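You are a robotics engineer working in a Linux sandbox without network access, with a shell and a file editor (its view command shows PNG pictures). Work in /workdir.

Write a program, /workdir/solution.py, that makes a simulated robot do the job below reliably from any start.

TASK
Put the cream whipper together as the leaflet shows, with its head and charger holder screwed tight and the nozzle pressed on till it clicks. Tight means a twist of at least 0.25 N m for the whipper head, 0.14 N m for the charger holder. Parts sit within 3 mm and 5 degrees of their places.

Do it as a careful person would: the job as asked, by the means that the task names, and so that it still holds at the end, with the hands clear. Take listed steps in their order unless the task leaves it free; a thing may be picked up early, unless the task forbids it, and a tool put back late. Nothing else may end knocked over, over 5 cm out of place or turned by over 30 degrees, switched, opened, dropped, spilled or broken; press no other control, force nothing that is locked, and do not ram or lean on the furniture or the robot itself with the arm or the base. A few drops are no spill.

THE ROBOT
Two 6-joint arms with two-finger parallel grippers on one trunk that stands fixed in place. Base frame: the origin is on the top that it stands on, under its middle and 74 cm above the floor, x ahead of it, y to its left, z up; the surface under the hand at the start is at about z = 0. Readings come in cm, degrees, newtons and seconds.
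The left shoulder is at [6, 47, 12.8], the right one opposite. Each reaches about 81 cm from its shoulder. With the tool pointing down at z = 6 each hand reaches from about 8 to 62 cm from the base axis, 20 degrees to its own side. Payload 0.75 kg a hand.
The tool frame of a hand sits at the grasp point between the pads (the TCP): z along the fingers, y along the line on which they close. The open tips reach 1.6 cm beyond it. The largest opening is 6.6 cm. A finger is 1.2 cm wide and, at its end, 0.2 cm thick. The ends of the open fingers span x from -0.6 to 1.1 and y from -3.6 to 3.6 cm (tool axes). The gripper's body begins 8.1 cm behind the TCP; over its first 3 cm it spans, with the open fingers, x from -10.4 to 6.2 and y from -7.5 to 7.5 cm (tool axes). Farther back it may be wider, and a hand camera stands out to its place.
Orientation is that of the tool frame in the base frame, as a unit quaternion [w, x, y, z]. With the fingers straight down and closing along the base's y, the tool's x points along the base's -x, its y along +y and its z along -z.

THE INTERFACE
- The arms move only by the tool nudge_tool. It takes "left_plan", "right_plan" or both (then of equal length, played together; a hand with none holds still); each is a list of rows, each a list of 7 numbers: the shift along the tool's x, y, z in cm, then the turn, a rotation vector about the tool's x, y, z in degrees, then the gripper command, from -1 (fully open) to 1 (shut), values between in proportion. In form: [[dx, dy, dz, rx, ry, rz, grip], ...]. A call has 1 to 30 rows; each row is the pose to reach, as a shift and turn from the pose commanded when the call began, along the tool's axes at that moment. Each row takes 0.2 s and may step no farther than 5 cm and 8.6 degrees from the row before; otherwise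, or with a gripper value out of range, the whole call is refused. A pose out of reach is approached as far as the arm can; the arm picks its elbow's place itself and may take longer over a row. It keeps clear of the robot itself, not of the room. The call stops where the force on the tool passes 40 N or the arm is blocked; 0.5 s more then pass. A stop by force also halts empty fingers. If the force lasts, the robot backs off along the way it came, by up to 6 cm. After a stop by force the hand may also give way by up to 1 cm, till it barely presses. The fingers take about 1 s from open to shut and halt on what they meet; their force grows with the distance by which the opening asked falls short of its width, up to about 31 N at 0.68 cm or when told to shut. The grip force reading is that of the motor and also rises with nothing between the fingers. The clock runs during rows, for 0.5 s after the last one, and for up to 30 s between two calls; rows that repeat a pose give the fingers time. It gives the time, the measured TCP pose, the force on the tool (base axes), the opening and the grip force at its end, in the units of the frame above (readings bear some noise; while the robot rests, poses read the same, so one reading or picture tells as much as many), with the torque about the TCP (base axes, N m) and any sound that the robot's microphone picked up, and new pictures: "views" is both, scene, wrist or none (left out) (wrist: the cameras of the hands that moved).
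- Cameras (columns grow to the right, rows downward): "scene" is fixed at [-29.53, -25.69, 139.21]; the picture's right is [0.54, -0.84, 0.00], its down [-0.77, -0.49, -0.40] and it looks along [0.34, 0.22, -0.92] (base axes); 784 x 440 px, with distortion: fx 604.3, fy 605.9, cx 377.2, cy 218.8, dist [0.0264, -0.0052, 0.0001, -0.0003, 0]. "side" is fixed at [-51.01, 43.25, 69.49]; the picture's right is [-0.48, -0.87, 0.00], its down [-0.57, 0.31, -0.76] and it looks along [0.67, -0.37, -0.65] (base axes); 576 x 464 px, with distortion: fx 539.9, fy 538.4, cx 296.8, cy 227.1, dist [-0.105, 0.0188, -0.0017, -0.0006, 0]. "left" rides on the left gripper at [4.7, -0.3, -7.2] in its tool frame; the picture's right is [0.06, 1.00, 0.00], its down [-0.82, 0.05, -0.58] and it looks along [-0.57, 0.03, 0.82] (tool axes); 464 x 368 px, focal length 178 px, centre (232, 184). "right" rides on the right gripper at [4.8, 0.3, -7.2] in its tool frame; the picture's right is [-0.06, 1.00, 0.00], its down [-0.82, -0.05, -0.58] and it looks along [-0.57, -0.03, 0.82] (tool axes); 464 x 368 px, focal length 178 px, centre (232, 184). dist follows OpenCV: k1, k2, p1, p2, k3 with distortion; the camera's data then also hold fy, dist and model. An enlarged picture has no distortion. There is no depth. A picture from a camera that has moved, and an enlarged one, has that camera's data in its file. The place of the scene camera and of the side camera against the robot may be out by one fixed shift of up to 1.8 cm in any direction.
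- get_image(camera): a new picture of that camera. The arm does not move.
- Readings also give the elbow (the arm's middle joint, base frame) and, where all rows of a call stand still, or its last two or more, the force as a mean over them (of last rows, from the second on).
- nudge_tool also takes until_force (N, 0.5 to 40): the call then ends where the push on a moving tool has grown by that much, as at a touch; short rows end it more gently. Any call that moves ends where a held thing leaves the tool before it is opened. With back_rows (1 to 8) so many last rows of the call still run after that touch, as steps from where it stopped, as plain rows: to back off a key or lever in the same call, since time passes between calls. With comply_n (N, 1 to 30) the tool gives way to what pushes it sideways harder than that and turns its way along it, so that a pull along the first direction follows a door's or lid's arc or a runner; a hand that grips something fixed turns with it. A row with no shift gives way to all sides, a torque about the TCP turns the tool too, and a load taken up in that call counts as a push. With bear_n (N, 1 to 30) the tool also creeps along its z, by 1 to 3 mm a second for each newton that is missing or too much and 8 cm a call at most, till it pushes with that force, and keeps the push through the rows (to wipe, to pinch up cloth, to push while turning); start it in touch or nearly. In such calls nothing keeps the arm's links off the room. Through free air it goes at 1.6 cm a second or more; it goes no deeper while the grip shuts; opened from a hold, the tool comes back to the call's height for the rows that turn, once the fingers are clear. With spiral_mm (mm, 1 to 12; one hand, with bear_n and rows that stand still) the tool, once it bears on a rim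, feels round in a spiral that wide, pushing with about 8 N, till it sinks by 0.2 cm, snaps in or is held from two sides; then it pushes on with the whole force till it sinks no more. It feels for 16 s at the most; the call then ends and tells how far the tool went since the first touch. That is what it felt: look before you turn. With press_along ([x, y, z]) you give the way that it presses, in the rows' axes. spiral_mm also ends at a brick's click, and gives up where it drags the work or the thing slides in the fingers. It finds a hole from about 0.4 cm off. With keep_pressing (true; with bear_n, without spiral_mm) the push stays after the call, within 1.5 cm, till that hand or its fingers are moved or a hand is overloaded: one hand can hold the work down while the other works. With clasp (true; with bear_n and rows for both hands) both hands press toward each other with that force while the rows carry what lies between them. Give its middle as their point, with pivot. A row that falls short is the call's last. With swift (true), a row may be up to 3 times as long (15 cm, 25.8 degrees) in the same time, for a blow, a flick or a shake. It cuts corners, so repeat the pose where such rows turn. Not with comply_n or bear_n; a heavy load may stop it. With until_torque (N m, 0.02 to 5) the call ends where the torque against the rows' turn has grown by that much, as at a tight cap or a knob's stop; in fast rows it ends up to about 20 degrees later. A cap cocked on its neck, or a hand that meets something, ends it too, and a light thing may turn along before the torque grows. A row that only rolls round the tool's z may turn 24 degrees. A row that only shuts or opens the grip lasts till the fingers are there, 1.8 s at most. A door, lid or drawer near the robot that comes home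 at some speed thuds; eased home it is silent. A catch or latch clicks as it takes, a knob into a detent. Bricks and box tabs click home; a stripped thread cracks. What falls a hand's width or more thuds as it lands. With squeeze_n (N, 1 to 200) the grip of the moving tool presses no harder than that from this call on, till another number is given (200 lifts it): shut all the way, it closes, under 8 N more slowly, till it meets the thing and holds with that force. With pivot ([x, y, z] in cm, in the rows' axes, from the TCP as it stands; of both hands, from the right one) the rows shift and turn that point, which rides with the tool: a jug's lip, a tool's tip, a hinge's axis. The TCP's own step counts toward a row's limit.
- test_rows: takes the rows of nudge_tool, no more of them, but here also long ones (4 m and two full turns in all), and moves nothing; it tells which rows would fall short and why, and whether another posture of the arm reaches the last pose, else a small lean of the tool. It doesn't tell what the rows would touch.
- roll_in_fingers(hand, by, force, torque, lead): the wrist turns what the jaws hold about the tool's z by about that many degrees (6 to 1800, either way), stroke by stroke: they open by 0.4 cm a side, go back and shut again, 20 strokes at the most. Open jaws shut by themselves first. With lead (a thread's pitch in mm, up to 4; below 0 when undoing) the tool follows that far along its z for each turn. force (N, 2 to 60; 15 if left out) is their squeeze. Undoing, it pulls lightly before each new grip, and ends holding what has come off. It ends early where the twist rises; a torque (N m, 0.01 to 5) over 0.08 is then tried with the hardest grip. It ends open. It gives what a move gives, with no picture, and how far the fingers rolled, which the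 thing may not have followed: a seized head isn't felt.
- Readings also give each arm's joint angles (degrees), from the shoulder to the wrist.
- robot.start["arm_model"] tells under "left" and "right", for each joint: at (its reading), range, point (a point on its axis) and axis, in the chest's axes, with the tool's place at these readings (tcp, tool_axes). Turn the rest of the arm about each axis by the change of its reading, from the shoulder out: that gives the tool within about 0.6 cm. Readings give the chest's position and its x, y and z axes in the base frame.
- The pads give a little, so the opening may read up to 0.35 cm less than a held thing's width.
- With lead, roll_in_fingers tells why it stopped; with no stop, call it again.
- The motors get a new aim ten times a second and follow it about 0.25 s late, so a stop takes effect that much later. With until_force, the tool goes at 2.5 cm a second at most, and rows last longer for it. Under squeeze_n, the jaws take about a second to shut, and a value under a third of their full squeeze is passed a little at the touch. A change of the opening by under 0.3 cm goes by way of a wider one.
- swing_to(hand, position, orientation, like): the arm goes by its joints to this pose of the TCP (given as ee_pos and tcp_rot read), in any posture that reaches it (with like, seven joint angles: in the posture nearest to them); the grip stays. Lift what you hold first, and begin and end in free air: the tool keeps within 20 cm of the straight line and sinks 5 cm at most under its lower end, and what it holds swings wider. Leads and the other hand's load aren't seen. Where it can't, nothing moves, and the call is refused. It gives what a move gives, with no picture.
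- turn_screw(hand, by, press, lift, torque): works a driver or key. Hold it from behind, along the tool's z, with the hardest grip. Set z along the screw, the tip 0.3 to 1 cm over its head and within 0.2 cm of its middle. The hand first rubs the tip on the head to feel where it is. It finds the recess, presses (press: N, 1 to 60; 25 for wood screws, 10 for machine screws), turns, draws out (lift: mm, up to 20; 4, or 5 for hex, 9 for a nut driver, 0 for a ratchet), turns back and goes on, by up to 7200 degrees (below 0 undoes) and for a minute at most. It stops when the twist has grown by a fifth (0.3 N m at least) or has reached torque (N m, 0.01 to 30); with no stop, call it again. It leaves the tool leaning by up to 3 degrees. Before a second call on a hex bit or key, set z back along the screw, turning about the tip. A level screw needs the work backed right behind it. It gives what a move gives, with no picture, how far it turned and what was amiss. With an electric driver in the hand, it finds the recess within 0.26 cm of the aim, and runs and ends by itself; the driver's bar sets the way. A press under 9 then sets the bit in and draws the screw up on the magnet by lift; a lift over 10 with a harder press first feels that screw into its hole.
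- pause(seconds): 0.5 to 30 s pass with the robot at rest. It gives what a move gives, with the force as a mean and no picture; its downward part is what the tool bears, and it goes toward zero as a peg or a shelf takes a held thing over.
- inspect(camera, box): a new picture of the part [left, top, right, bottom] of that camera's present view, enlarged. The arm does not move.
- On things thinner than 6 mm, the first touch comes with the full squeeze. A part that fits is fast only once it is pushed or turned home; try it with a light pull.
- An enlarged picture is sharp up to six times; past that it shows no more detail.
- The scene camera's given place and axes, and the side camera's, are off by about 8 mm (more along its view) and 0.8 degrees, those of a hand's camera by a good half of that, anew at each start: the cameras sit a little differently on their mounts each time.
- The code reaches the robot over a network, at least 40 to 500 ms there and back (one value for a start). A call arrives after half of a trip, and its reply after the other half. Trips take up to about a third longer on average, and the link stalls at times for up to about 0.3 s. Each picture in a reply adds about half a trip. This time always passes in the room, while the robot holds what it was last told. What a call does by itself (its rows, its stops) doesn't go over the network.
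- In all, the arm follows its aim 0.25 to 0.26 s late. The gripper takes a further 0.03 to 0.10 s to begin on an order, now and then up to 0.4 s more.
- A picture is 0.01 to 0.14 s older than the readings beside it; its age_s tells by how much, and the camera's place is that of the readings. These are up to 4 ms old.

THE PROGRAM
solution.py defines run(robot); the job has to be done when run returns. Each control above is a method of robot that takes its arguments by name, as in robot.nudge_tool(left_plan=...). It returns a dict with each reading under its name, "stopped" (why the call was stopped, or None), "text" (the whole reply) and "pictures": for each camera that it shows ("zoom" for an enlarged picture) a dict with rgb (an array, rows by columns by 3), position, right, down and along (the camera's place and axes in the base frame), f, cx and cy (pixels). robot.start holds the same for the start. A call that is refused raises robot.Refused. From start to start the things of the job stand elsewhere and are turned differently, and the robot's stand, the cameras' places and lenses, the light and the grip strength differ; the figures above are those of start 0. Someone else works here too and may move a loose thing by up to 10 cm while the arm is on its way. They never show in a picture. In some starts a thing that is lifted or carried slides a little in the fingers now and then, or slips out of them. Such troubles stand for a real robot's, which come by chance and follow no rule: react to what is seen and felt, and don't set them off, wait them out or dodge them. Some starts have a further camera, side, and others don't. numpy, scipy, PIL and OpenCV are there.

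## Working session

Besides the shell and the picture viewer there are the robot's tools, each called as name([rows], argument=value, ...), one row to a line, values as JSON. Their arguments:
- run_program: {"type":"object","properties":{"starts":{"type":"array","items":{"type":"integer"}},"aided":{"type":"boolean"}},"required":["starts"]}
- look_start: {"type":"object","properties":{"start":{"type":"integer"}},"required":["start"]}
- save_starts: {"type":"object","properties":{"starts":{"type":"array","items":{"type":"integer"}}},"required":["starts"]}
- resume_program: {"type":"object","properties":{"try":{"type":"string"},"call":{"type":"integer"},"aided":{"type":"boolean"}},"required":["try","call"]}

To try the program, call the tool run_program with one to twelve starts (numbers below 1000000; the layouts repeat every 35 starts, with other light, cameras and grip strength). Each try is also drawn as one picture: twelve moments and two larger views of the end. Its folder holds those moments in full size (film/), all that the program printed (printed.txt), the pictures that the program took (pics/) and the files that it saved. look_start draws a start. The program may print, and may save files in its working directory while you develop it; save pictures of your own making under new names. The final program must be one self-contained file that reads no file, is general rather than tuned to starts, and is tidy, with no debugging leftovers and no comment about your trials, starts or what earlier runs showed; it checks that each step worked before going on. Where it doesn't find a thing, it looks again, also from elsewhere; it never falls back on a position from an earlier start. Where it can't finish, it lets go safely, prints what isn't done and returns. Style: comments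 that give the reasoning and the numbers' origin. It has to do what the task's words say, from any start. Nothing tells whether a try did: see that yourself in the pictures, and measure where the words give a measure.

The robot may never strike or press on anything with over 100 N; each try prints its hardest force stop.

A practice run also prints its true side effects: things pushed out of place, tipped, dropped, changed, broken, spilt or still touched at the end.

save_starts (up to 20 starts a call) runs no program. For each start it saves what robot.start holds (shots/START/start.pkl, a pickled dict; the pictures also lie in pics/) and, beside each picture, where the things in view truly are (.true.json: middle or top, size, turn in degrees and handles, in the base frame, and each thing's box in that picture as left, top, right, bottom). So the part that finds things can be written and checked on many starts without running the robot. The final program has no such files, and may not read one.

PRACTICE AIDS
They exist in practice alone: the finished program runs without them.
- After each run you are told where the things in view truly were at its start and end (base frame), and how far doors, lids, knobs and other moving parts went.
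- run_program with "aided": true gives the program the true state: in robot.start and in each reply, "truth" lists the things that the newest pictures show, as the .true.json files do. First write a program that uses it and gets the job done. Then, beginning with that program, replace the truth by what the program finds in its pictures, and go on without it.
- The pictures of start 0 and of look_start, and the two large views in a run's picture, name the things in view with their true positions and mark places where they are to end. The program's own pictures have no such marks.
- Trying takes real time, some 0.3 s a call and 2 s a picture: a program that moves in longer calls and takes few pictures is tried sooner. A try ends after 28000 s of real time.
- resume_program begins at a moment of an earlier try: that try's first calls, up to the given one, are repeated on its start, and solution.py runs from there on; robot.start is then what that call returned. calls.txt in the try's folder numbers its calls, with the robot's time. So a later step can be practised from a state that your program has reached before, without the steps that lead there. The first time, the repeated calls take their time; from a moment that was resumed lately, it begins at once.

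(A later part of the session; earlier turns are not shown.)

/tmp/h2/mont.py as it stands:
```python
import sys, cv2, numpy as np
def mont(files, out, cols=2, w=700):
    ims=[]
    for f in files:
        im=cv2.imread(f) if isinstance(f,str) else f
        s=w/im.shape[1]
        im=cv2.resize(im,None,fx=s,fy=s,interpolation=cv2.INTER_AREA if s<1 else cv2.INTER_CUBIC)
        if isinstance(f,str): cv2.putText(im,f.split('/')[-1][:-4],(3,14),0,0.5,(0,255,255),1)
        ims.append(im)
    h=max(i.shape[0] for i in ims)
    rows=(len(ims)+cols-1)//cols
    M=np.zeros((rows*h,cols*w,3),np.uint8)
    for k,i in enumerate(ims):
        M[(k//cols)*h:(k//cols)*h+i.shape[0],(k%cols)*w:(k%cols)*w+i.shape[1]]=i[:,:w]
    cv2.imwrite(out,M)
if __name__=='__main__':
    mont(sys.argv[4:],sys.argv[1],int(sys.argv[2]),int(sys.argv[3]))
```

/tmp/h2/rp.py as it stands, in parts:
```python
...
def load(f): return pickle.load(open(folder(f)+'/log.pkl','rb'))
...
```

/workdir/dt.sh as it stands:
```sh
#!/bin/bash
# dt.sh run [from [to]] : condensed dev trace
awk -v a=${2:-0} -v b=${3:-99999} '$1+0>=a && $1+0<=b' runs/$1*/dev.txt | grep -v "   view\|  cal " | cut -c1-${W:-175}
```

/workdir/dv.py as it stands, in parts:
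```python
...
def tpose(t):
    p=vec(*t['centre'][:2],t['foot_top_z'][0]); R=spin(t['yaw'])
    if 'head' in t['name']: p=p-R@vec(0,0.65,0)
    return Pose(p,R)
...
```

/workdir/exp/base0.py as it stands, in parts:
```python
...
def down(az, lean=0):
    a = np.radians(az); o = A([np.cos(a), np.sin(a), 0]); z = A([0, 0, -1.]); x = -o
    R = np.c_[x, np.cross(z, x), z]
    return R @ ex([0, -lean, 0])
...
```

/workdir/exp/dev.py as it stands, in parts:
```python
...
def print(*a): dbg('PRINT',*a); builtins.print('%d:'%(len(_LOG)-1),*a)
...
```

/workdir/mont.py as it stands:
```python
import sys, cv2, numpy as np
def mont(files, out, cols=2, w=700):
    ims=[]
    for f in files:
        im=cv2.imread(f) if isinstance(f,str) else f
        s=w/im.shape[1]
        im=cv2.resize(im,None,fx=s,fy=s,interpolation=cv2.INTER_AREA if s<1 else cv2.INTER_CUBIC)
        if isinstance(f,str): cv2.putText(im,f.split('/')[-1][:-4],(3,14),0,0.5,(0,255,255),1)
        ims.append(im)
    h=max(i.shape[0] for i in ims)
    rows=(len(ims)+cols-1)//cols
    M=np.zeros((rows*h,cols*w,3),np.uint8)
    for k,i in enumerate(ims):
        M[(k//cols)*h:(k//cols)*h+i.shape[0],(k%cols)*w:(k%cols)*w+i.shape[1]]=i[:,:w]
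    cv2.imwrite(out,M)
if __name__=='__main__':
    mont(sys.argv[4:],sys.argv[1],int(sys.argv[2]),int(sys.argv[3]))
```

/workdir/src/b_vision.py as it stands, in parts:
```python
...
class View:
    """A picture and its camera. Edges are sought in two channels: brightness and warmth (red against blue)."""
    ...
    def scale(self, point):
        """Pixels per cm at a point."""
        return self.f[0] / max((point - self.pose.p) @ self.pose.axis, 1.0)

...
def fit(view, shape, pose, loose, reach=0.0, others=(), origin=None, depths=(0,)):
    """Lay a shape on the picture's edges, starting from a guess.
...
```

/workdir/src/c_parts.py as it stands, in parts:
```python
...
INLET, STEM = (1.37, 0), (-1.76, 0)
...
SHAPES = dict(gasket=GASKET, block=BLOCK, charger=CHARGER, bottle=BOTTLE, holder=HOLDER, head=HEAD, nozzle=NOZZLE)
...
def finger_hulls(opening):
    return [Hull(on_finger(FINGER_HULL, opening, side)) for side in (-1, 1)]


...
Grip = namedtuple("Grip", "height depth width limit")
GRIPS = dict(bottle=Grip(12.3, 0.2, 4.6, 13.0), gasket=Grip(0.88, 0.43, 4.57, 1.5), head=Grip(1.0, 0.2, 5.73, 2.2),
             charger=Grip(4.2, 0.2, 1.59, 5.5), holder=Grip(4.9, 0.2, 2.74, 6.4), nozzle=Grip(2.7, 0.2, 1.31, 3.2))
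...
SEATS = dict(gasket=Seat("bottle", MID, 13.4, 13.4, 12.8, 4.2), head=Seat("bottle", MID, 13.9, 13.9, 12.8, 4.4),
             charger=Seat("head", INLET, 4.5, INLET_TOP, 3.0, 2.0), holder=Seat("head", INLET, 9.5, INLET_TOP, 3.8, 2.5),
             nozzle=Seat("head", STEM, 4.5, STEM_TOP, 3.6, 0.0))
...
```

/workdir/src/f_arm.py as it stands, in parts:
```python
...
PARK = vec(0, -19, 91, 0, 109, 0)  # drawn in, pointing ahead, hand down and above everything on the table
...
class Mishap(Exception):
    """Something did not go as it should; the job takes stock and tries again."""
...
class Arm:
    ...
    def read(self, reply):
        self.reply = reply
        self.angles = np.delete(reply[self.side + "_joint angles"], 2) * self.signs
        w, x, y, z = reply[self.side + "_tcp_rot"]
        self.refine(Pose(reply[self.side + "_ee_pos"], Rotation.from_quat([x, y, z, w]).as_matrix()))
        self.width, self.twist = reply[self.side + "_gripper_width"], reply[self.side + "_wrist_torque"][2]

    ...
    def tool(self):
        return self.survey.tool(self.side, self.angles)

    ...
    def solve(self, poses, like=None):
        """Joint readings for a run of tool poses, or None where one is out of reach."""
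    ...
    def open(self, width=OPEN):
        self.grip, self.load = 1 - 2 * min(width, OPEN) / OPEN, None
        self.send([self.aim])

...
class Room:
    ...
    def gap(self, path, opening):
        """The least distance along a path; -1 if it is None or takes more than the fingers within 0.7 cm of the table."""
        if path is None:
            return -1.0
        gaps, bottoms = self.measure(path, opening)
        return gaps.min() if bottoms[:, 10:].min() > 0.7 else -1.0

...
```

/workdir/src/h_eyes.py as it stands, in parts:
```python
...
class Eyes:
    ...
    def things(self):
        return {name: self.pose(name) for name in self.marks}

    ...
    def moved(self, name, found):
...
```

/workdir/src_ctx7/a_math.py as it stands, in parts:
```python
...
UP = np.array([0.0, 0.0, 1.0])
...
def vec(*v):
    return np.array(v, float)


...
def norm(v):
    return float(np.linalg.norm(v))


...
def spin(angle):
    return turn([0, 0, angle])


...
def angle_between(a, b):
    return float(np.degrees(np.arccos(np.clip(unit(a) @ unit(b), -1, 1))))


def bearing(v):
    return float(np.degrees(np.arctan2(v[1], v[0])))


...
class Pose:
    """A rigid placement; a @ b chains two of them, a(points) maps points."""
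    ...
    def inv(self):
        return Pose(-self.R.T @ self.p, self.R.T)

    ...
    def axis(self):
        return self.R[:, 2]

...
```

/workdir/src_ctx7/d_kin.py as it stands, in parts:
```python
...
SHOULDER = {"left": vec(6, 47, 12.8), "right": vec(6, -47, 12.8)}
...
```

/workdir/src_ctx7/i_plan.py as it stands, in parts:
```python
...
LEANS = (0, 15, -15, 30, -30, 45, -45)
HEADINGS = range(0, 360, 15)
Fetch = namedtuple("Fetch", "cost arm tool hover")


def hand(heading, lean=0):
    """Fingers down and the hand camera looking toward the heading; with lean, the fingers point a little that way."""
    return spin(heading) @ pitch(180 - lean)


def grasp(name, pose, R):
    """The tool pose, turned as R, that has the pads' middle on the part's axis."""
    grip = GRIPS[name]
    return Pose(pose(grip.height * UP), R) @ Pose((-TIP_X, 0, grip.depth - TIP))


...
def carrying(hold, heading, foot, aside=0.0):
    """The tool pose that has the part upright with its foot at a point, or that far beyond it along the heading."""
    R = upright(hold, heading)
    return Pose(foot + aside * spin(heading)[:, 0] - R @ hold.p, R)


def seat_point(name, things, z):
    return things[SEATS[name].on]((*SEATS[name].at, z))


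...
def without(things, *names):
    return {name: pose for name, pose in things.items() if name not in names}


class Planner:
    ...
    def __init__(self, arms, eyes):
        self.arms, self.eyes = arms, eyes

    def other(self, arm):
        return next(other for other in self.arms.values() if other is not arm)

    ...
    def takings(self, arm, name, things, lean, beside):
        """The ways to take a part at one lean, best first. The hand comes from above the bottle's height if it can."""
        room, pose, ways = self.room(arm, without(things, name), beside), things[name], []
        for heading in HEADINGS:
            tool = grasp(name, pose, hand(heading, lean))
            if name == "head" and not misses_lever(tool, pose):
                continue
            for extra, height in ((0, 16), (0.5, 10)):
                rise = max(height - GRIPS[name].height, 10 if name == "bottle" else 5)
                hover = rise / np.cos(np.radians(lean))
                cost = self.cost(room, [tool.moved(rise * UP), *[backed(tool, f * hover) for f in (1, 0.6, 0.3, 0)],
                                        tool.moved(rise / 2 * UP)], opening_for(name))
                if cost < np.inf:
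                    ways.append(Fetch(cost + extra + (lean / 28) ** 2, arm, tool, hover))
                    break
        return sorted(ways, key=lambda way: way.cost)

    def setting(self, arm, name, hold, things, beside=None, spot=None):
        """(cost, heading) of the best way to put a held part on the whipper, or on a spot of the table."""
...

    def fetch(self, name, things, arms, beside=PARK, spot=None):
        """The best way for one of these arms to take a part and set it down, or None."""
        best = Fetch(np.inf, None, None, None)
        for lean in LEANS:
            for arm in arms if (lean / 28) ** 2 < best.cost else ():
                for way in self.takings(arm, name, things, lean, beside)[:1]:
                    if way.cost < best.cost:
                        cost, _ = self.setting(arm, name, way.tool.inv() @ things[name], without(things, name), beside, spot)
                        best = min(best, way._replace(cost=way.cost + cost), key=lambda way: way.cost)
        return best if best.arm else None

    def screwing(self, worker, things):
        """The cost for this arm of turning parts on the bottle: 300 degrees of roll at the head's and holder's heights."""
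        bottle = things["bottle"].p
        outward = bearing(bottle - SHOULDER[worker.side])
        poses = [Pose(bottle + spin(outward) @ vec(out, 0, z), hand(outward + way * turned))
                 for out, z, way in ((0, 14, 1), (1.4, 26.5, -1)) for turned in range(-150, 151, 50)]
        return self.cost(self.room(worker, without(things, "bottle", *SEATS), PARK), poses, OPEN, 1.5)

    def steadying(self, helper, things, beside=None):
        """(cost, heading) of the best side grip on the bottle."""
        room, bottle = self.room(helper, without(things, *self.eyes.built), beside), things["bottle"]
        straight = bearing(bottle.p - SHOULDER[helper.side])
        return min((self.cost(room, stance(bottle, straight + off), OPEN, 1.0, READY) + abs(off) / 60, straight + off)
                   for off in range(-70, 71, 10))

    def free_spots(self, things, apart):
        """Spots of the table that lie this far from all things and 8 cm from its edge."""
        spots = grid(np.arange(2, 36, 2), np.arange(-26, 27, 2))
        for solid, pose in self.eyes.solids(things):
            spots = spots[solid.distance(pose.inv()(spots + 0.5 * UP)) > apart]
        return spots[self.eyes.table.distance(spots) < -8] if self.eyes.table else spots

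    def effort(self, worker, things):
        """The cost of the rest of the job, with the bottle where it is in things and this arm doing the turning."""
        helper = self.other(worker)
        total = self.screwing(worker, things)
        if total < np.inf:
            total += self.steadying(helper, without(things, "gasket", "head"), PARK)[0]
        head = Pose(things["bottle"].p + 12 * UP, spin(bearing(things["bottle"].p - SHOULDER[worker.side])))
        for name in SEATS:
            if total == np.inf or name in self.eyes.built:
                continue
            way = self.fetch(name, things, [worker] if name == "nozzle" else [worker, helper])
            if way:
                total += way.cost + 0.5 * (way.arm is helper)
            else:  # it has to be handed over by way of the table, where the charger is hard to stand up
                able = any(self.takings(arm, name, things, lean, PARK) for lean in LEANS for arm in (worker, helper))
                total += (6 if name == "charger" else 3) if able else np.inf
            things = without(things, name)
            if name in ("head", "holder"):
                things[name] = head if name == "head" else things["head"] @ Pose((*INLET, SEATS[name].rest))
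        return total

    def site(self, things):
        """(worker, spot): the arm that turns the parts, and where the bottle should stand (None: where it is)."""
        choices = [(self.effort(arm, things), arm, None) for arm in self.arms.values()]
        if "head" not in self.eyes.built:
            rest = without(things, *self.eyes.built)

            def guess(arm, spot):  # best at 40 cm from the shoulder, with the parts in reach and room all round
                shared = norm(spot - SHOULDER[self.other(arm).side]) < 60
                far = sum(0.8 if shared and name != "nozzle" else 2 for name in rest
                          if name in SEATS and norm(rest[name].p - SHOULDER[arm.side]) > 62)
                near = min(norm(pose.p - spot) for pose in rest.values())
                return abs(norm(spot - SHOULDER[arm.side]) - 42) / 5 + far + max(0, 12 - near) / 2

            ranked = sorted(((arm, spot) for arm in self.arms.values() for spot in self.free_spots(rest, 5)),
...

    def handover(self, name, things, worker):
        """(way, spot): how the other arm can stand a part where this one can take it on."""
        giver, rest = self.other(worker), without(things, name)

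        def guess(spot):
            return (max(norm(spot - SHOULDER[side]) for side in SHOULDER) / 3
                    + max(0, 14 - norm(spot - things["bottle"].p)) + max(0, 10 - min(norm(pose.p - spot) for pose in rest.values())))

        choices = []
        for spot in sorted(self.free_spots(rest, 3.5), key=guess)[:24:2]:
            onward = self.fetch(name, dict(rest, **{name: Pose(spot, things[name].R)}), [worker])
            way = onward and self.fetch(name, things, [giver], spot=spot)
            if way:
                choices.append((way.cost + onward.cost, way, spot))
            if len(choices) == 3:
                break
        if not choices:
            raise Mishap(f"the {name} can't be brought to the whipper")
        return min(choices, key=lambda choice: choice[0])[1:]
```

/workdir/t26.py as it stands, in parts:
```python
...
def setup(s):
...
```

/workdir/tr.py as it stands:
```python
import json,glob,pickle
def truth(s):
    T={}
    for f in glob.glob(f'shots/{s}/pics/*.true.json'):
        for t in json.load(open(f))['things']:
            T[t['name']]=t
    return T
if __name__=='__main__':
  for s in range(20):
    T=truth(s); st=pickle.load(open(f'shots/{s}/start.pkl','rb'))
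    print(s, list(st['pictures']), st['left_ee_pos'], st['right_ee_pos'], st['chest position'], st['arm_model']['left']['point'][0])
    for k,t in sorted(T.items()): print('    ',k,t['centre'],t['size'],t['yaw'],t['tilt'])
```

```bash
cd /workdir && python3 - <<'EOF'
s=open('src/i_plan.py').read()
def sub(a,b):
    global s
    assert s.count(a)==1,a; s=s.replace(a,b)
sub('''Fetch = namedtuple("Fetch", "cost arm tool hover")
''','''Fetch = namedtuple("Fetch", "cost arm tool hover spot")  # spot: where on the table it goes, or None for the whipper
# What it costs to stand a part on the table and take it anew. The charger stands on its neck and tips easily.
DETOUR = dict(gasket=2.0, head=1.2, charger=5.0, holder=2.0, nozzle=1.2)
''')
sub('''def grasp(name, pose, R):''','''def slant_cost(lean):
    """Leaning pads let a part creep, and leaning back brings the hand's motor down."""
    return (lean / 28) ** 2 + 0.3 * (lean < 0)


def grasp(name, pose, R):''')
sub('''        self.arms, self.eyes = arms, eyes

''','''        self.arms, self.eyes = arms, eyes
        self.failed = []  # (arm, tool pose) of the takings that went wrong, so that others are tried first

''')
sub('''                    ways.append(Fetch(cost + extra + (lean / 28) ** 2, arm, tool, hover))
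''','''                    cost += 1.5 * sum(other is arm and norm(pose.p - tool.p) < 1.5 and angle_between(pose.axis, tool.axis) < 10
                                      for other, pose in self.failed)
                    ways.append(Fetch(cost + extra + slant_cost(lean), arm, tool, hover, None))
''')
i=s.index('    def fetch(self'); j=s.index('    def screwing(self')
s=s[:i]+'''    def fetch(self, name, things, arms, beside=PARK, spot=None):
        """The best way for one of these arms to take a part and set it on the whipper, or on a spot; None if none."""
        best = Fetch(np.inf, None, None, None, None)
        for lean in LEANS:
            again = slant_cost(lean) * (spot is None)  # the lean tells once more where the part has to fit
            for arm in arms if slant_cost(lean) + again < best.cost else ():
                for way in self.takings(arm, name, things, lean, beside)[:1]:
                    if way.cost + again < best.cost:
                        cost, _ = self.setting(arm, name, way.tool.inv() @ things[name], without(things, name), beside, spot)
                        best = min(best, way._replace(cost=way.cost + again + cost, spot=spot), key=lambda way: way.cost)
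        return best if best.arm else None

    def easiest(self, arm, name, things):
        """The least cost for this arm of merely taking a part."""
        best = np.inf
        for lean in LEANS:
            if slant_cost(lean) < best:
                best = min([best] + [way.cost for way in self.takings(arm, name, things, lean, PARK)])
        return best

    def fitters(self, name, worker):
        """The arms that may put a part on. The nozzle is pressed on while the other arm holds the bottle."""
        return [worker] if name == "nozzle" else [worker, self.other(worker)]

    def relay(self, name, things, worker):
        """The best way to stand a part where it is easier to take, with the cost of going on from there; or None."""
        rest, choices = without(things, name), []
        spots = self.free_spots(rest, 3.5)
        for giver in self.arms.values():
            def guess(spot):  # best at 42 cm from both shoulders, with room all round
                return (max(abs(norm(spot - SHOULDER[arm.side]) - 42) for arm in (giver, worker)) / 3
                        + max(0, 14 - norm(spot - things["bottle"].p)) + max(0, 10 - min(norm(pose.p - spot) for pose in rest.values())))

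            found = 0
            for spot in sorted(spots, key=guess)[:30:2] if self.easiest(giver, name, things) < np.inf else ():
                onward = self.fetch(name, dict(rest, **{name: Pose(spot, things[name].R)}), self.fitters(name, worker))
                way = onward and self.fetch(name, things, [giver], spot=spot)
                if way:
                    choices.append(way._replace(cost=way.cost + onward.cost + DETOUR[name]))
                    found += 1
                if found == 3:
                    break
        return min(choices, key=lambda way: way.cost, default=None)

    def delivery(self, name, things, worker):
        """The best way to bring a part to the whipper, or a stage nearer to it."""
        ways = [self.fetch(name, things, self.fitters(name, worker))]
        if not ways[0] or ways[0].cost > DETOUR[name] + 1.5:
            ways.append(self.relay(name, things, worker))
        if not any(ways):
            raise Mishap(f"the {name} can't be brought to the whipper")
        return min(filter(None, ways), key=lambda way: way.cost)

'''+s[j:]
i=s.index('            if total == np.inf or name in self.eyes.built:'); j=s.index('            things = without(things, name)\n            if name in ("head"')
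s=s[:i]+'''            if total == np.inf or name in self.eyes.built or name not in things:
                continue
            way = self.fetch(name, things, self.fitters(name, worker))
            cost = way.cost + 0.5 * (way.arm is helper) if way else np.inf
            if cost > DETOUR[name] + 2:  # 2 stands for a relay's other three moves
                cost = min(cost, min(self.easiest(arm, name, things) for arm in (worker, helper)) + DETOUR[name] + 2)
            total += cost
'''+s[j:]
sub('''                things[name] = head if name == "head" else things["head"] @ Pose((*INLET, SEATS[name].rest))
''','''                things[name] = head if name == "head" else things["head"] @ Pose((*INLET, SEATS[name].rest))
''')
sub('''        head = Pose(things["bottle"].p + 12 * UP, spin(bearing(things["bottle"].p - SHOULDER[worker.side])))
''','''        head = Pose(things["bottle"].p + 12 * UP, spin(bearing(things["bottle"].p - SHOULDER[worker.side])))
''')
sub('''        if "head" not in self.eyes.built:
            rest = without(things, *self.eyes.built)
''','''        if "gasket" not in self.eyes.built:
            rest = without(things, "bottle")
''')
s=s[:s.index('\n    def handover(')]
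open('src/i_plan.py','w').write(s)
EOF
sed -n '/def effort/,$p' src/i_plan.py
```

```text
    def effort(self, worker, things):
        """The cost of the rest of the job, with the bottle where it is in things and this arm doing the turning."""
        helper = self.other(worker)
        total = self.screwing(worker, things)
        if total < np.inf:
            total += self.steadying(helper, without(things, "gasket", "head"), PARK)[0]
        head = Pose(things["bottle"].p + 12 * UP, spin(bearing(things["bottle"].p - SHOULDER[worker.side])))
        for name in SEATS:
            if total == np.inf or name in self.eyes.built or name not in things:
                continue
            way = self.fetch(name, things, self.fitters(name, worker))
            cost = way.cost + 0.5 * (way.arm is helper) if way else np.inf
            if cost > DETOUR[name] + 2:  # 2 stands for a relay's other three moves
                cost = min(cost, min(self.easiest(arm, name, things) for arm in (worker, helper)) + DETOUR[name] + 2)
            total += cost
            things = without(things, name)
            if name in ("head", "holder"):
                things[name] = head if name == "head" else things["head"] @ Pose((*INLET, SEATS[name].rest))
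        return total

    def site(self, things):
        """(worker, spot): the arm that turns the parts, and where the bottle should stand (None: where it is)."""
        choices = [(self.effort(arm, things), arm, None) for arm in self.arms.values()]
        if "gasket" not in self.eyes.built:
            rest = without(things, "bottle")

            def guess(arm, spot):  # best at 40 cm from the shoulder, with the parts in reach and room all round
                shared = norm(spot - SHOULDER[self.other(arm).side]) < 60
                far = sum(0.8 if shared and name != "nozzle" else 2 for name in rest
                          if name in SEATS and norm(rest[name].p - SHOULDER[arm.side]) > 62)
                near = min(norm(pose.p - spot) for pose in rest.values())
                return abs(norm(spot - SHOULDER[arm.side]) - 42) / 5 + far + max(0, 12 - near) / 2

            ranked = sorted(((arm, spot) for arm in self.arms.values() for spot in self.free_spots(rest, 5)),
                            key=lambda choice: guess(*choice))
            tried = []
            for arm, spot in ranked:
                if len(tried) == 7 or min(choice[0] for choice in choices) < 6:
                    break
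                there = dict(rest, bottle=Pose(spot))
                if any(arm is other and norm(spot - place) < 4 for other, place in tried) or self.screwing(arm, there) > 1.5:
                    continue
                cost = self.effort(arm, there)
                way = cost < np.inf and self.fetch("bottle", dict(rest, bottle=things["bottle"]), self.arms.values(), spot=spot)
                if way:
                    tried.append((arm, spot))
                    choices.append((cost + way.cost + 3, arm, spot))
        cost, arm, spot = min(choices, key=lambda choice: choice[0])
        if cost == np.inf:
            raise Mishap("there is no place to build the whipper")
        return arm, spot
```

```bash
cd /workdir && python3 - <<'EOF'
s=open('src/i_plan.py').read()
i=s.index('            if total == np.inf or name in self.eyes.built or name not in things:'); j=s.index('        return total\n')
s=s[:i]+'''            if total == np.inf or name in self.eyes.built:
                continue
            if name in things:
                way = self.fetch(name, things, self.fitters(name, worker))
                cost = way.cost + 0.5 * (way.arm is helper) if way else 30
                if cost > DETOUR[name] + 2:  # 2 stands for a relay's other three moves
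                    cost = min(cost, min(self.easiest(arm, name, things) for arm in (worker, helper)) + DETOUR[name] + 2)
                total += cost
            things = without(things, name)
            if name in ("head", "holder"):
                things[name] = head if name == "head" else things["head"] @ Pose((*INLET, SEATS[name].rest))
'''+s[j:]
open('src/i_plan.py','w').write(s)
EOF
cat > t41.py <<'EOF'
from dv import *
def views(name, built=True):
    for f in sorted(glob.glob('sights/*.pkl')):
        S=pickle.load(open(f,'rb'))
        for i,s in S.items():
            if s['name'] in SHOULDER and name in s['marks'] and (name in s['built'])==built and name in s['true']:
                pic=dict(s['pic'],rgb=cv2.imdecode(s['pic']['rgb'],1)); v=View(pic,Pose(*s['pose'])); a=s['arms'][s['name']]
                v.covers=[(h,Pose(*a['tool'])) for h in finger_hulls(a['width'])]
                if a['load']: v.covers.append((SHAPES[a['load']],Pose(*a['tool'])@Pose(*a['hold'])))
                M={n:Pose(*p) for n,p in s['marks'].items()}
                yield f[7:-4],i,s,v,M
if __name__=='__main__':
  n=sys.argv[1]
  for f,i,s,v,M in views(n):
    oth=[(SHAPES[o],M[o]) for o in M if o!=n and o in s['built']]
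    t=s['true'][n]; d=norm(v.pose.p-M[n].p)
    if d>22: continue
    best=None
    for tx,ty in [(0,0)]+([(8,0),(-8,0),(0,8),(0,-8)] if n=='gasket' else []):
        g=fit(v,SHAPES[n],M[n].moved((0,0,.2*bool(tx or ty)),(tx,ty,0)),[.15,.15,.3,5,5,.1],0.3*v.scale(M[n].p),oth)
        if best is None or g.merit>best.merit: best=g
    g=best; g0=fit(v,SHAPES[n],M[n],[.15,.15,.1,.3,.3,.1],0.3*v.scale(M[n].p),oth)
    print(f,i,'d%.0f'%d,s['arms'][s['name']]['load'],'m %.2f/%.2f sh %.2f'%(g0.merit,g.merit,g.shown),'tilt %.1f'%angle_between(g.pose.axis,UP),np.degrees(g.pose.axis[:2]).round(1),'zc %.2f'%g.pose(SHAPES[n].middle)[2],'TRUE',t['tilt'],t['centre'][2],t['foot_top_z'])
EOF
sleep 240; cat /tmp/s1.txt /tmp/s2.txt; python3 t41.py gasket; python3 t41.py nozzle
```

```text
026_start2 51
026_start6 49
027_start1 46
027_start17 47
027_start0 68
026_start5 45
026_start12 40
027_start10 50
027_start19 46
027_start11 63
026_start12 77 d15 None m 0.82/0.81 sh 1.00 tilt 1.1 [-0.7 -0.9] zc 13.30 TRUE 0 13.4 [12.8, 13.9]
026_start12 85 d21 None m 0.00/0.00 sh 0.00 tilt 0.0 [0. 0.] zc 13.35 TRUE 0 13.4 [12.8, 13.9]
026_start12 89 d20 None m 0.00/0.00 sh 0.00 tilt 0.0 [0. 0.] zc 13.35 TRUE 0 13.4 [12.8, 13.9]
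026_start12 96 d20 head m 0.00/0.00 sh 0.00 tilt 0.0 [0. 0.] zc 13.35 TRUE 0 13.4 [12.8, 13.9]
026_start12 100 d13 head m 0.73/0.83 sh 0.72 tilt 11.0 [ 4.  10.2] zc 13.21 TRUE 0 13.4 [12.8, 13.9]
026_start12 103 d11 head m 0.76/0.77 sh 0.47 tilt 2.5 [0.2 2.5] zc 13.21 TRUE 0 13.4 [12.8, 13.9]
026_start2 75 d17 None m 0.80/0.82 sh 1.00 tilt 2.2 [ 1.4 -1.7] zc 13.33 TRUE 0 13.4 [12.8, 13.9]
026_start2 83 d17 None m 0.00/0.66 sh 0.19 tilt 1.7 [ 1.4 -1. ] zc 13.45 TRUE 0 13.4 [12.8, 13.9]
026_start2 90 d16 head m 0.00/0.00 sh 0.00 tilt 0.0 [0. 0.] zc 13.35 TRUE 0 13.4 [12.8, 13.9]
026_start2 93 d13 head m 0.86/0.89 sh 0.73 tilt 2.0 [ 0.7 -1.9] zc 13.28 TRUE 0 13.4 [12.8, 13.9]
026_start2 95 d11 head m 0.88/0.90 sh 0.67 tilt 1.4 [ 1. -1.] zc 13.32 TRUE 0 13.4 [12.8, 13.9]
026_start5 48 d16 None m 0.41/0.71 sh 1.00 tilt 8.5 [-0.  -8.4] zc 13.44 TRUE 8 13.7 [12.7, 14.6]
026_start5 65 d13 head m 0.68/0.83 sh 0.82 tilt 9.2 [ 0.4 -9.2] zc 13.51 TRUE 8 13.7 [12.7, 14.6]
026_start5 69 d11 head m 0.61/0.83 sh 0.80 tilt 9.3 [ 0.1 -9.2] zc 13.53 TRUE 8 13.7 [12.7, 14.6]
026_start6 65 d17 None m 0.72/0.79 sh 0.78 tilt 0.1 [ 0.  -0.1] zc 12.96 TRUE 0 13.4 [12.8, 13.9]
026_start6 94 d15 head m 0.76/0.84 sh 1.00 tilt 4.2 [-3.8 -1.9] zc 13.19 TRUE 0 13.4 [12.8, 13.9]
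026_start6 96 d13 head m 0.85/0.88 sh 0.84 tilt 3.1 [-2.3 -2.1] zc 13.22 TRUE 0 13.4 [12.8, 13.9]
027_start0 73 d15 None m 0.69/0.74 sh 1.00 tilt 11.4 [-11.1  -2.3] zc 13.30 TRUE 0 13.4 [12.8, 13.9]
027_start0 155 d11 head m 0.60/0.72 sh 0.56 tilt 9.8 [-1.2  9.7] zc 13.24 TRUE 0 13.4 [12.8, 13.9]
027_start0 159 d9 head m 0.65/0.76 sh 0.48 tilt 11.0 [-0.1 10.9] zc 13.31 TRUE 0 13.4 [12.8, 13.9]
027_start0 173 d11 head m 0.79/0.91 sh 0.38 tilt 9.8 [-0.5  9.7] zc 13.39 TRUE 0 13.4 [12.8, 13.9]
027_start0 176 d9 head m 0.62/0.83 sh 0.49 tilt 13.5 [-1.3 13.3] zc 13.38 TRUE 0 13.4 [12.8, 13.9]
027_start0 190 d11 head m 0.63/0.85 sh 0.49 tilt 11.5 [-0.2 11.4] zc 13.43 TRUE 0 13.4 [12.8, 13.9]
027_start0 192 d9 head m 0.63/0.76 sh 0.50 tilt 10.8 [-0.4 10.8] zc 13.32 TRUE 0 13.4 [12.8, 13.9]
027_start1 49 d17 None m 0.71/0.72 sh 1.00 tilt 3.5 [-1.7 -3.1] zc 13.24 TRUE 0 13.4 [12.8, 13.9]
027_start1 53 d21 None m 0.55/0.87 sh 0.15 tilt 13.0 [12.8  1.3] zc 14.07 TRUE 0 13.4 [12.8, 13.9]
027_start1 57 d17 None m 0.00/0.00 sh 0.00 tilt 0.0 [0. 0.] zc 13.35 TRUE 0 13.4 [12.8, 13.9]
027_start1 70 d17 head m 0.00/0.00 sh 0.00 tilt 0.0 [0. 0.] zc 13.35 TRUE 0 13.4 [12.8, 13.9]
027_start1 73 d15 head m 0.71/0.81 sh 0.93 tilt 8.2 [-0.3  8.2] zc 13.28 TRUE 0 13.4 [12.8, 13.9]
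027_start1 75 d12 head m 0.84/0.85 sh 0.84 tilt 1.5 [0.8 1.3] zc 13.26 TRUE 0 13.4 [12.8, 13.9]
027_start10 74 d15 None m 0.75/0.75 sh 1.00 tilt 1.1 [-1.1  0.1] zc 13.30 TRUE 0 13.4 [12.8, 13.9]
027_start10 81 d21 None m 0.00/0.00 sh 0.00 tilt 0.0 [0. 0.] zc 13.35 TRUE 0 13.4 [12.8, 13.9]
027_start10 91 d21 head m 0.00/0.00 sh 0.00 tilt 0.0 [0. 0.] zc 13.35 TRUE 0 13.4 [12.8, 13.9]
027_start10 95 d13 head m 0.74/0.79 sh 0.87 tilt 4.4 [-0.9  4.3] zc 13.24 TRUE 0 13.4 [12.8, 13.9]
027_start10 97 d12 head m 0.84/0.85 sh 0.79 tilt 1.4 [-0.3  1.4] zc 13.23 TRUE 0 13.4 [12.8, 13.9]
027_start11 68 d16 None m 0.70/0.81 sh 0.79 tilt 1.1 [0.7 0.9] zc 12.95 TRUE 0 13.4 [12.8, 13.9]
027_start11 72 d12 None m 0.00/0.00 sh 0.00 tilt 0.0 [0. 0.] zc 13.35 TRUE 0 13.4 [12.8, 13.9]
027_start11 76 d10 None m 0.00/0.00 sh 0.00 tilt 0.0 [0. 0.] zc 13.35 TRUE 0 13.4 [12.8, 13.9]
027_start11 85 d11 head m 0.00/0.00 sh 0.00 tilt 0.0 [0. 0.] zc 13.35 TRUE 0 13.4 [12.8, 13.9]
027_start11 88 d12 head m 0.81/0.86 sh 0.68 tilt 5.3 [-3.1 -4.3] zc 13.26 TRUE 0 13.4 [12.8, 13.9]
027_start11 90 d10 head m 0.81/0.83 sh 0.62 tilt 3.9 [-2.5 -2.9] zc 13.27 TRUE 0 13.4 [12.8, 13.9]
027_start17 43 d17 None m 0.53/0.75 sh 1.00 tilt 10.2 [-2.7 -9.8] zc 13.49 TRUE 9 13.7 [12.6, 14.7]
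027_start17 47 d17 None m 0.00/0.00 sh 0.00 tilt 0.0 [0. 0.] zc 13.35 TRUE 9 13.7 [12.6, 14.7]
027_start17 55 d11 None m 0.00/0.00 sh 0.00 tilt 0.0 [0. 0.] zc 13.35 TRUE 9 13.7 [12.6, 14.7]
027_start17 60 d11 head m 0.00/0.00 sh 0.00 tilt 0.0 [0. 0.] zc 13.35 TRUE 9 13.7 [12.6, 14.7]
027_start17 63 d14 head m 0.60/0.77 sh 0.93 tilt 14.4 [ -8.1 -11.7] zc 13.65 TRUE 9 13.7 [12.6, 14.7]
027_start17 66 d12 head m 0.66/0.76 sh 0.89 tilt 9.4 [-5.3 -7.8] zc 13.53 TRUE 9 13.7 [12.6, 14.7]
027_start17 74 d14 head m 0.62/0.79 sh 0.92 tilt 15.7 [ -9.7 -12.1] zc 13.66 TRUE 10 13.7 [12.6, 14.8]
027_start17 76 d13 head m 0.68/0.80 sh 0.90 tilt 14.4 [ -7.8 -11.9] zc 13.63 TRUE 10 13.7 [12.6, 14.8]
027_start19 70 d16 None m 0.80/0.80 sh 1.00 tilt 1.1 [0.5 1. ] zc 13.39 TRUE 0 13.4 [12.8, 13.9]
027_start19 78 d22 None m 0.00/0.00 sh 0.00 tilt 0.0 [0. 0.] zc 13.35 TRUE 0 13.4 [12.8, 13.9]
027_start19 87 d13 head m 0.89/0.90 sh 0.85 tilt 2.0 [-0.3  2. ] zc 13.30 TRUE 0 13.4 [12.8, 13.9]
027_start19 89 d12 head m 0.86/0.87 sh 0.77 tilt 0.9 [0.4 0.8] zc 13.26 TRUE 0 13.4 [12.8, 13.9]
026_start2 422 d18 None m 0.52/0.56 sh 1.00 tilt 3.0 [-2.5  1.6] zc 17.23 TRUE 3 17.1 [14.9, 19.4]
026_start5 464 d19 None m 0.31/0.56 sh 1.00 tilt 4.0 [ 3.  -2.6] zc 17.38 TRUE 4 17.2 [14.9, 19.5]
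027_start1 450 d18 None m 0.49/0.56 sh 1.00 tilt 3.8 [ 1.4 -3.6] zc 17.25 TRUE 4 17.2 [14.9, 19.4]
027_start10 431 d17 None m 0.41/0.58 sh 1.00 tilt 4.4 [-2.1  3.9] zc 17.41 TRUE 4 17.2 [14.9, 19.5]
027_start17 438 d19 None m 0.34/0.38 sh 1.00 tilt 1.1 [-1.1 -0.3] zc 17.64 TRUE 2 17.2 [14.9, 19.4]
```

```bash
cd /workdir && W=200 ./dt.sh 026_start5 36 75; echo; W=200 ./dt.sh 027_start17 30 82
```

```text
 39  126   hand gasket 0.62 pinch [0.39 0.02 1.39] axis [-0.27  0.   -0.96] w 4.62 err [-0.23 -0.02 -0.21] tilt 0.3/0
 39  126   sight bottle 0.58 [-0.19  0.12] fit-mark [ 0.02  0.   -0.11] tilt 0.1 true z [0.0, 13.4]
 46  136   TRUE gasket at [14.9 -1.2 13.7] moved [14.35 -1.47 12.21] tilt 8
 48  138   sight gasket 0.49 [-0.2  -0.03] TILT8 fit-mark [ 0.03 -0.11 -0.24] tilt 1.1 true z [12.7, 14.6]
 48  138   short 0.33
 48  138 >> pick head left lean 15 cost 0.3
 52  146   sight head 0.56 [-0.18  0.02]y-1 fit-mark [-0.04 -0.09 -0.15] tilt 0.1 true z [0.0, 4.4]
 55  151   sight head 0.53 [-0.16 -0.01]y-2 fit-mark [-0.02 -0.03 -0.03] tilt 0.3 true z [0.0, 4.4]
 61  160   hand head 0.41 pinch [0.23 0.02 1.36] axis [-0.26 -0.   -0.96] w 5.74 err [-0.24  0.06  0.07] tilt 0.0/0
 62  163 >> mount left head
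 65  172   hand head 0.45 pinch [0.21 0.02 1.36] axis [-0.26 -0.01 -0.97] w 5.74 err [-0.22  0.04  0.07] tilt 0.4/1
 69  177   hand head 0.44 pinch [0.21 0.03 1.36] axis [-0.26 -0.01 -0.97] w 5.74 err [-0.22  0.02  0.02] tilt 0.2/1
 69  177   sight gasket 0.62 [-0.21  0.05] TILT8 fit-mark [-0.    0.03  0.1 ] tilt 1.0 true z [12.7, 14.6]

 31  103   hand gasket 0.85/0.85 pinch [ 0.14 -0.    1.11] axis [ 0. -0. -1.] w 4.59 err [-0.15  0.14 -0.  ] tilt 0.2/0
 32  105 >> mount left gasket
 33  111   TRUE gasket in left moved [-0.33  0.04 -0.03] tilt 1
 34  111   hand gasket 0.56/0.60 pinch [ 0.11 -0.01  1.17] axis [ 0. -0. -1.] w 4.59 err [-0.13  0.09 -0.11] tilt 1.0/1
 36  112   hand gasket 0.57/0.60 pinch [ 0.08 -0.    1.2 ] axis [ 0. -0. -1.] w 4.59 err [-0.01 -0.   -0.15] tilt 0.1/0
 36  112   sight bottle 0.70 [-0.01  0.1 ] fit-mark [ 0.03 -0.03 -0.15] tilt 0.2 true z [0.0, 13.4]
 41  119   TRUE gasket at [ 8.9  7.8 13.7] moved [ 8.83  7.64 12.33] tilt 9
 43  121   sight gasket 0.58 [-0.07 -0.07] TILT9 fit-mark [ 0.09 -0.08 -0.41] tilt 0.6 true z [12.6, 14.7]
 43  121   short 0.35
 43  121 >> pick head left lean 0 cost 0.2
 47  129   sight head 0.64 [-0.04  0.02]y1 fit-mark [ 0.06 -0.06 -0.29] tilt 0.2 true z [0.0, 4.4]
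 55  136   sight head 0.74 [-0.03  0.01]y1 fit-mark [ 0.03 -0.03 -0.12] tilt 0.1 true z [0.0, 4.4]
 60  142   hand head 0.57/0.51 pinch [0.3  0.02 1.42] axis [ 0. -0. -1.] w 5.69 err [ 0.    0.07 -0.03] tilt 1.0/1
 61  145 >> mount left head
 63  150   hand head 0.52/0.47 pinch [0.28 0.   1.42] axis [ 0.01 -0.   -1.  ] w 5.69 err [-0.15 -0.01 -0.04] tilt 0.9/1
 66  153   hand head 0.49/0.45 pinch [0.28 0.   1.42] axis [ 0.01  0.   -1.  ] w 5.69 err [-0.17 -0.   -0.07] tilt 0.2/1
 66  153   sight gasket 0.67 [-0.12 -0.01] TILT9 fit-mark [0.   0.01 0.08] tilt 0.6 true z [12.6, 14.7]
 69  157 PRINT the head stopped 0.5 cm above its seat
 69  157 >> regroup
 72  160 >> mount left head
 74  163   hand head 0.47/0.40 pinch [ 0.29 -0.    1.43] axis [ 0.02  0.   -1.  ] w 5.69 err [-0.16 -0.01 -0.04] tilt 0.6/1
 76  164   hand head 0.50/0.43 pinch [0.28 0.   1.43] axis [ 0.03  0.   -1.  ] w 5.69 err [-0.1  -0.04 -0.01] tilt 0.9/1
 76  164   sight gasket 0.69 [-0.07  0.02] TILT10 fit-mark [0.   0.   0.12] tilt 0.7 true z [12.6, 14.8]
 80  171   TRUE gasket at [ 8.9  7.8 13.8] moved [0.  0.  0.1] tilt 13
 82  172   sight head 0.66 [-0.12  0.09]y1 fit-mark [-0.05 -0.12 -0.26] tilt 0.5 true z [12.8, 17.2]
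 82  172   short 0.31
 82  172 >> screw head
 82  172 >> steady
```

```bash
cd /workdir && cat > t42.py <<'EOF'
from dv import *
for n,on in (('gasket','bottle'),('head','gasket'),('charger','head'),('holder','head'),('nozzle','head')):
  out=[]
  for f in sorted(glob.glob('sights/*.pkl')):
    S=pickle.load(open(f,'rb')); last=None
    for i,s in S.items():
        a=s['arms'].get(s['name'])
        if a and a['load']==n and on in s['seen'] and n in s['true'] and on in s['true']: last=(i,s,a)
    if last:
        i,s,a=last; T=Pose(*a['tool']); P=T@Pose(*a['hold'])
        eh=P(SHAPES[n].middle+(vec(0,.65,0) if n=='head' else 0))-s['true'][n]['centre']
        em=Pose(*s['marks'][on]).p-tpose(s['true'][on]).p
        R=spin(bearing(T.R[:,1])-90)
        out.append((R.T@(eh-em*(1,1,0))))
  out=np.array(out); print(n,'x',out[:,0],'\n   y',out[:,1],'\n   z',out[:,2],'\n   mean',out.mean(0),'sd',out.std(0))
EOF
python3 t42.py
```

```text
gasket x [ 0.06  0.04  0.1   0.1   0.04  0.03  0.01  0.04  0.08 -0.03] 
   y [ 0.01  0.01 -0.06  0.01  0.06 -0.08 -0.03  0.03  0.01 -0.1 ] 
   z [-0.03 -0.08 -0.2  -0.19 -0.09 -0.12 -0.09 -0.2  -0.14 -0.06] 
   mean [ 0.05 -0.01 -0.12] sd [0.04 0.05 0.06]
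head x [-0.01  0.08  0.    0.03 -0.03  0.05  0.03  0.07  0.06  0.  ] 
   y [-0.04  0.05 -0.02  0.02 -0.11 -0.13 -0.09 -0.05  0.01 -0.08] 
   z [-0.01 -0.02  0.02 -0.    0.14 -0.02 -0.04  0.03 -0.01  0.09] 
   mean [ 0.03 -0.04  0.02] sd [0.03 0.06 0.05]
charger x [-0.06 -0.09 -0.4   0.03  0.14  0.02  0.08  0.06  0.05] 
   y [ 0.05  0.02  0.06  0.02  0.02 -0.03  0.03 -0.04  0.02] 
   z [ 0.12  0.01 -2.51  0.03  0.13  0.05  0.05 -0.01 -0.01] 
   mean [-0.02  0.02 -0.24] sd [0.15 0.03 0.8 ]
holder x [0.02 0.21 0.09 0.11 0.03 0.05 0.17 0.08] 
   y [-0.05 -0.06  0.01 -0.1  -0.05 -0.06  0.04 -0.06] 
   z [-0.01 -0.19  0.02 -0.05 -0.01  0.03 -0.11  0.  ] 
   mean [ 0.1  -0.04 -0.04] sd [0.06 0.04 0.07]
nozzle x [-0.07  0.03  0.14  0.11  0.03  0.19  0.14] 
   y [ 0.02  0.06 -0.08  0.05 -0.01  0.01  0.12] 
   z [-0.04  0.05 -0.33 -0.04 -0.01  0.03 -0.09] 
   mean [ 0.08  0.02 -0.06] sd [0.08 0.06 0.12]
```

```bash
cd /workdir && cat > t43.py <<'EOF'
from t26 import *
P,T=setup(6); arm=P.arms['right']
for h in (2.7,2.3,2.0,1.7):
  GRIPS['nozzle']=Grip(h,.2,1.38,3.0)
  for lean in (0,15,-15,30):
    o=[]
    for yaw in range(0,360,30):
        b=Pose((22,-10,0)); head=Pose((22,-10,11.9),spin(yaw))
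        th=dict(bottle=b,head=head,holder=head@Pose((*INLET,3.2)))
        hold=grasp('nozzle',Pose(),hand(0,lean)).inv()
        c,hd=P.setting(arm,'nozzle',hold,th,PARK)
        room=P.room(arm,th,PARK); g=room.gap(arm.solve([carrying(hold,hd,seat_point('nozzle',th,3.0))],PARK),1.4)
        o.append('%.1f/%.1f'%(c,g))
    print(h,lean,' '.join(o))
EOF
python3 t43.py
```

```text
2.7 0 1.6/0.3 1.7/-0.2 1.6/-0.2 1.6/-0.2 1.6/0.3 1.5/0.3 1.4/0.3 1.3/0.3 1.1/0.3 1.2/0.3 1.3/0.3 1.5/0.3
2.7 15 1.0/0.8 0.8/0.8 0.6/0.8 0.7/0.8 0.9/0.8 1.0/0.8 1.1/0.8 1.2/0.8 2.0/0.6 1.2/0.8 1.2/0.8 1.1/0.8
2.7 -15 1.0/0.8 1.1/0.8 1.5/0.8 1.1/0.8 1.0/0.8 0.9/0.8 0.8/0.8 0.6/0.8 0.5/0.8 0.6/0.8 0.7/0.8 0.9/0.8
2.7 30 1.1/0.8 0.9/0.8 0.5/0.8 0.8/0.8 1.0/0.8 1.1/0.8 1.2/0.8 2.0/0.8 inf/-2.4 inf/-1.2 1.4/0.8 1.1/0.8
2.3 0 1.6/0.3 1.7/0.3 inf/-2.3 1.8/0.3 1.6/0.3 1.5/0.3 1.4/0.3 1.3/0.3 1.1/0.3 1.2/0.3 1.3/0.3 1.5/0.3
2.3 15 1.3/0.4 1.2/0.4 1.0/0.4 1.1/0.4 1.3/0.4 1.4/0.4 1.5/0.4 1.6/0.4 2.0/0.4 1.6/0.4 1.6/0.4 1.5/0.4
2.3 -15 1.4/0.4 1.5/0.4 1.6/0.4 1.6/0.4 1.5/0.4 1.3/0.4 1.2/0.4 1.0/0.4 0.9/0.4 1.0/0.4 1.1/0.4 1.3/0.4
2.3 30 1.5/0.4 1.2/0.4 1.0/0.4 1.1/0.4 1.4/0.4 1.6/0.4 1.6/0.4 2.0/0.4 inf/-2.8 inf/-1.2 1.6/0.4 1.6/0.4
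2.0 0 1.7/0.1 1.8/0.1 inf/-2.3 1.9/0.1 1.8/0.2 1.7/0.1 1.5/0.2 1.4/0.2 1.3/0.1 1.4/0.2 1.5/0.2 1.6/0.2
2.0 15 1.7/0.1 1.5/0.1 1.3/0.1 1.4/0.1 1.6/0.1 1.8/0.1 1.9/0.1 1.9/0.1 2.0/0.1 2.0/0.1 1.9/0.1 1.8/0.1
2.0 -15 1.8/0.1 1.9/0.1 2.0/0.1 1.9/0.1 1.8/0.1 1.7/0.1 1.5/0.1 1.4/0.1 1.3/0.1 1.3/0.1 1.5/0.1 1.6/0.1
2.0 30 1.8/0.1 1.4/0.1 1.4/0.1 1.4/0.1 1.6/0.1 1.9/0.1 2.0/0.1 2.0/0.1 inf/-2.8 2.0/0.1 2.0/0.1 1.9/0.1
1.7 0 inf/-0.5 inf/-1.3 inf/-2.3 inf/-2.6 inf/-1.8 inf/-0.8 inf/-0.1 inf/-0.8 inf/-1.8 inf/-2.6 inf/-2.3 inf/-1.3
1.7 15 inf/-0.2 inf/-0.2 inf/-1.1 inf/-2.3 inf/-2.8 inf/-1.8 inf/-0.9 inf/-1.8 inf/-2.8 inf/-2.3 inf/-1.1 inf/-0.2
1.7 -15 inf/-1.2 inf/-2.3 inf/-3.1 inf/-1.7 inf/-0.5 inf/-0.2 inf/-0.2 inf/-0.2 inf/-0.5 inf/-1.7 inf/-3.1 inf/-2.3
1.7 30 inf/-0.2 inf/-0.2 inf/-0.2 inf/-1.2 inf/-2.8 inf/-2.8 inf/-1.4 inf/-2.8 inf/-2.8 inf/-1.2 inf/-0.2 inf/-0.2
```

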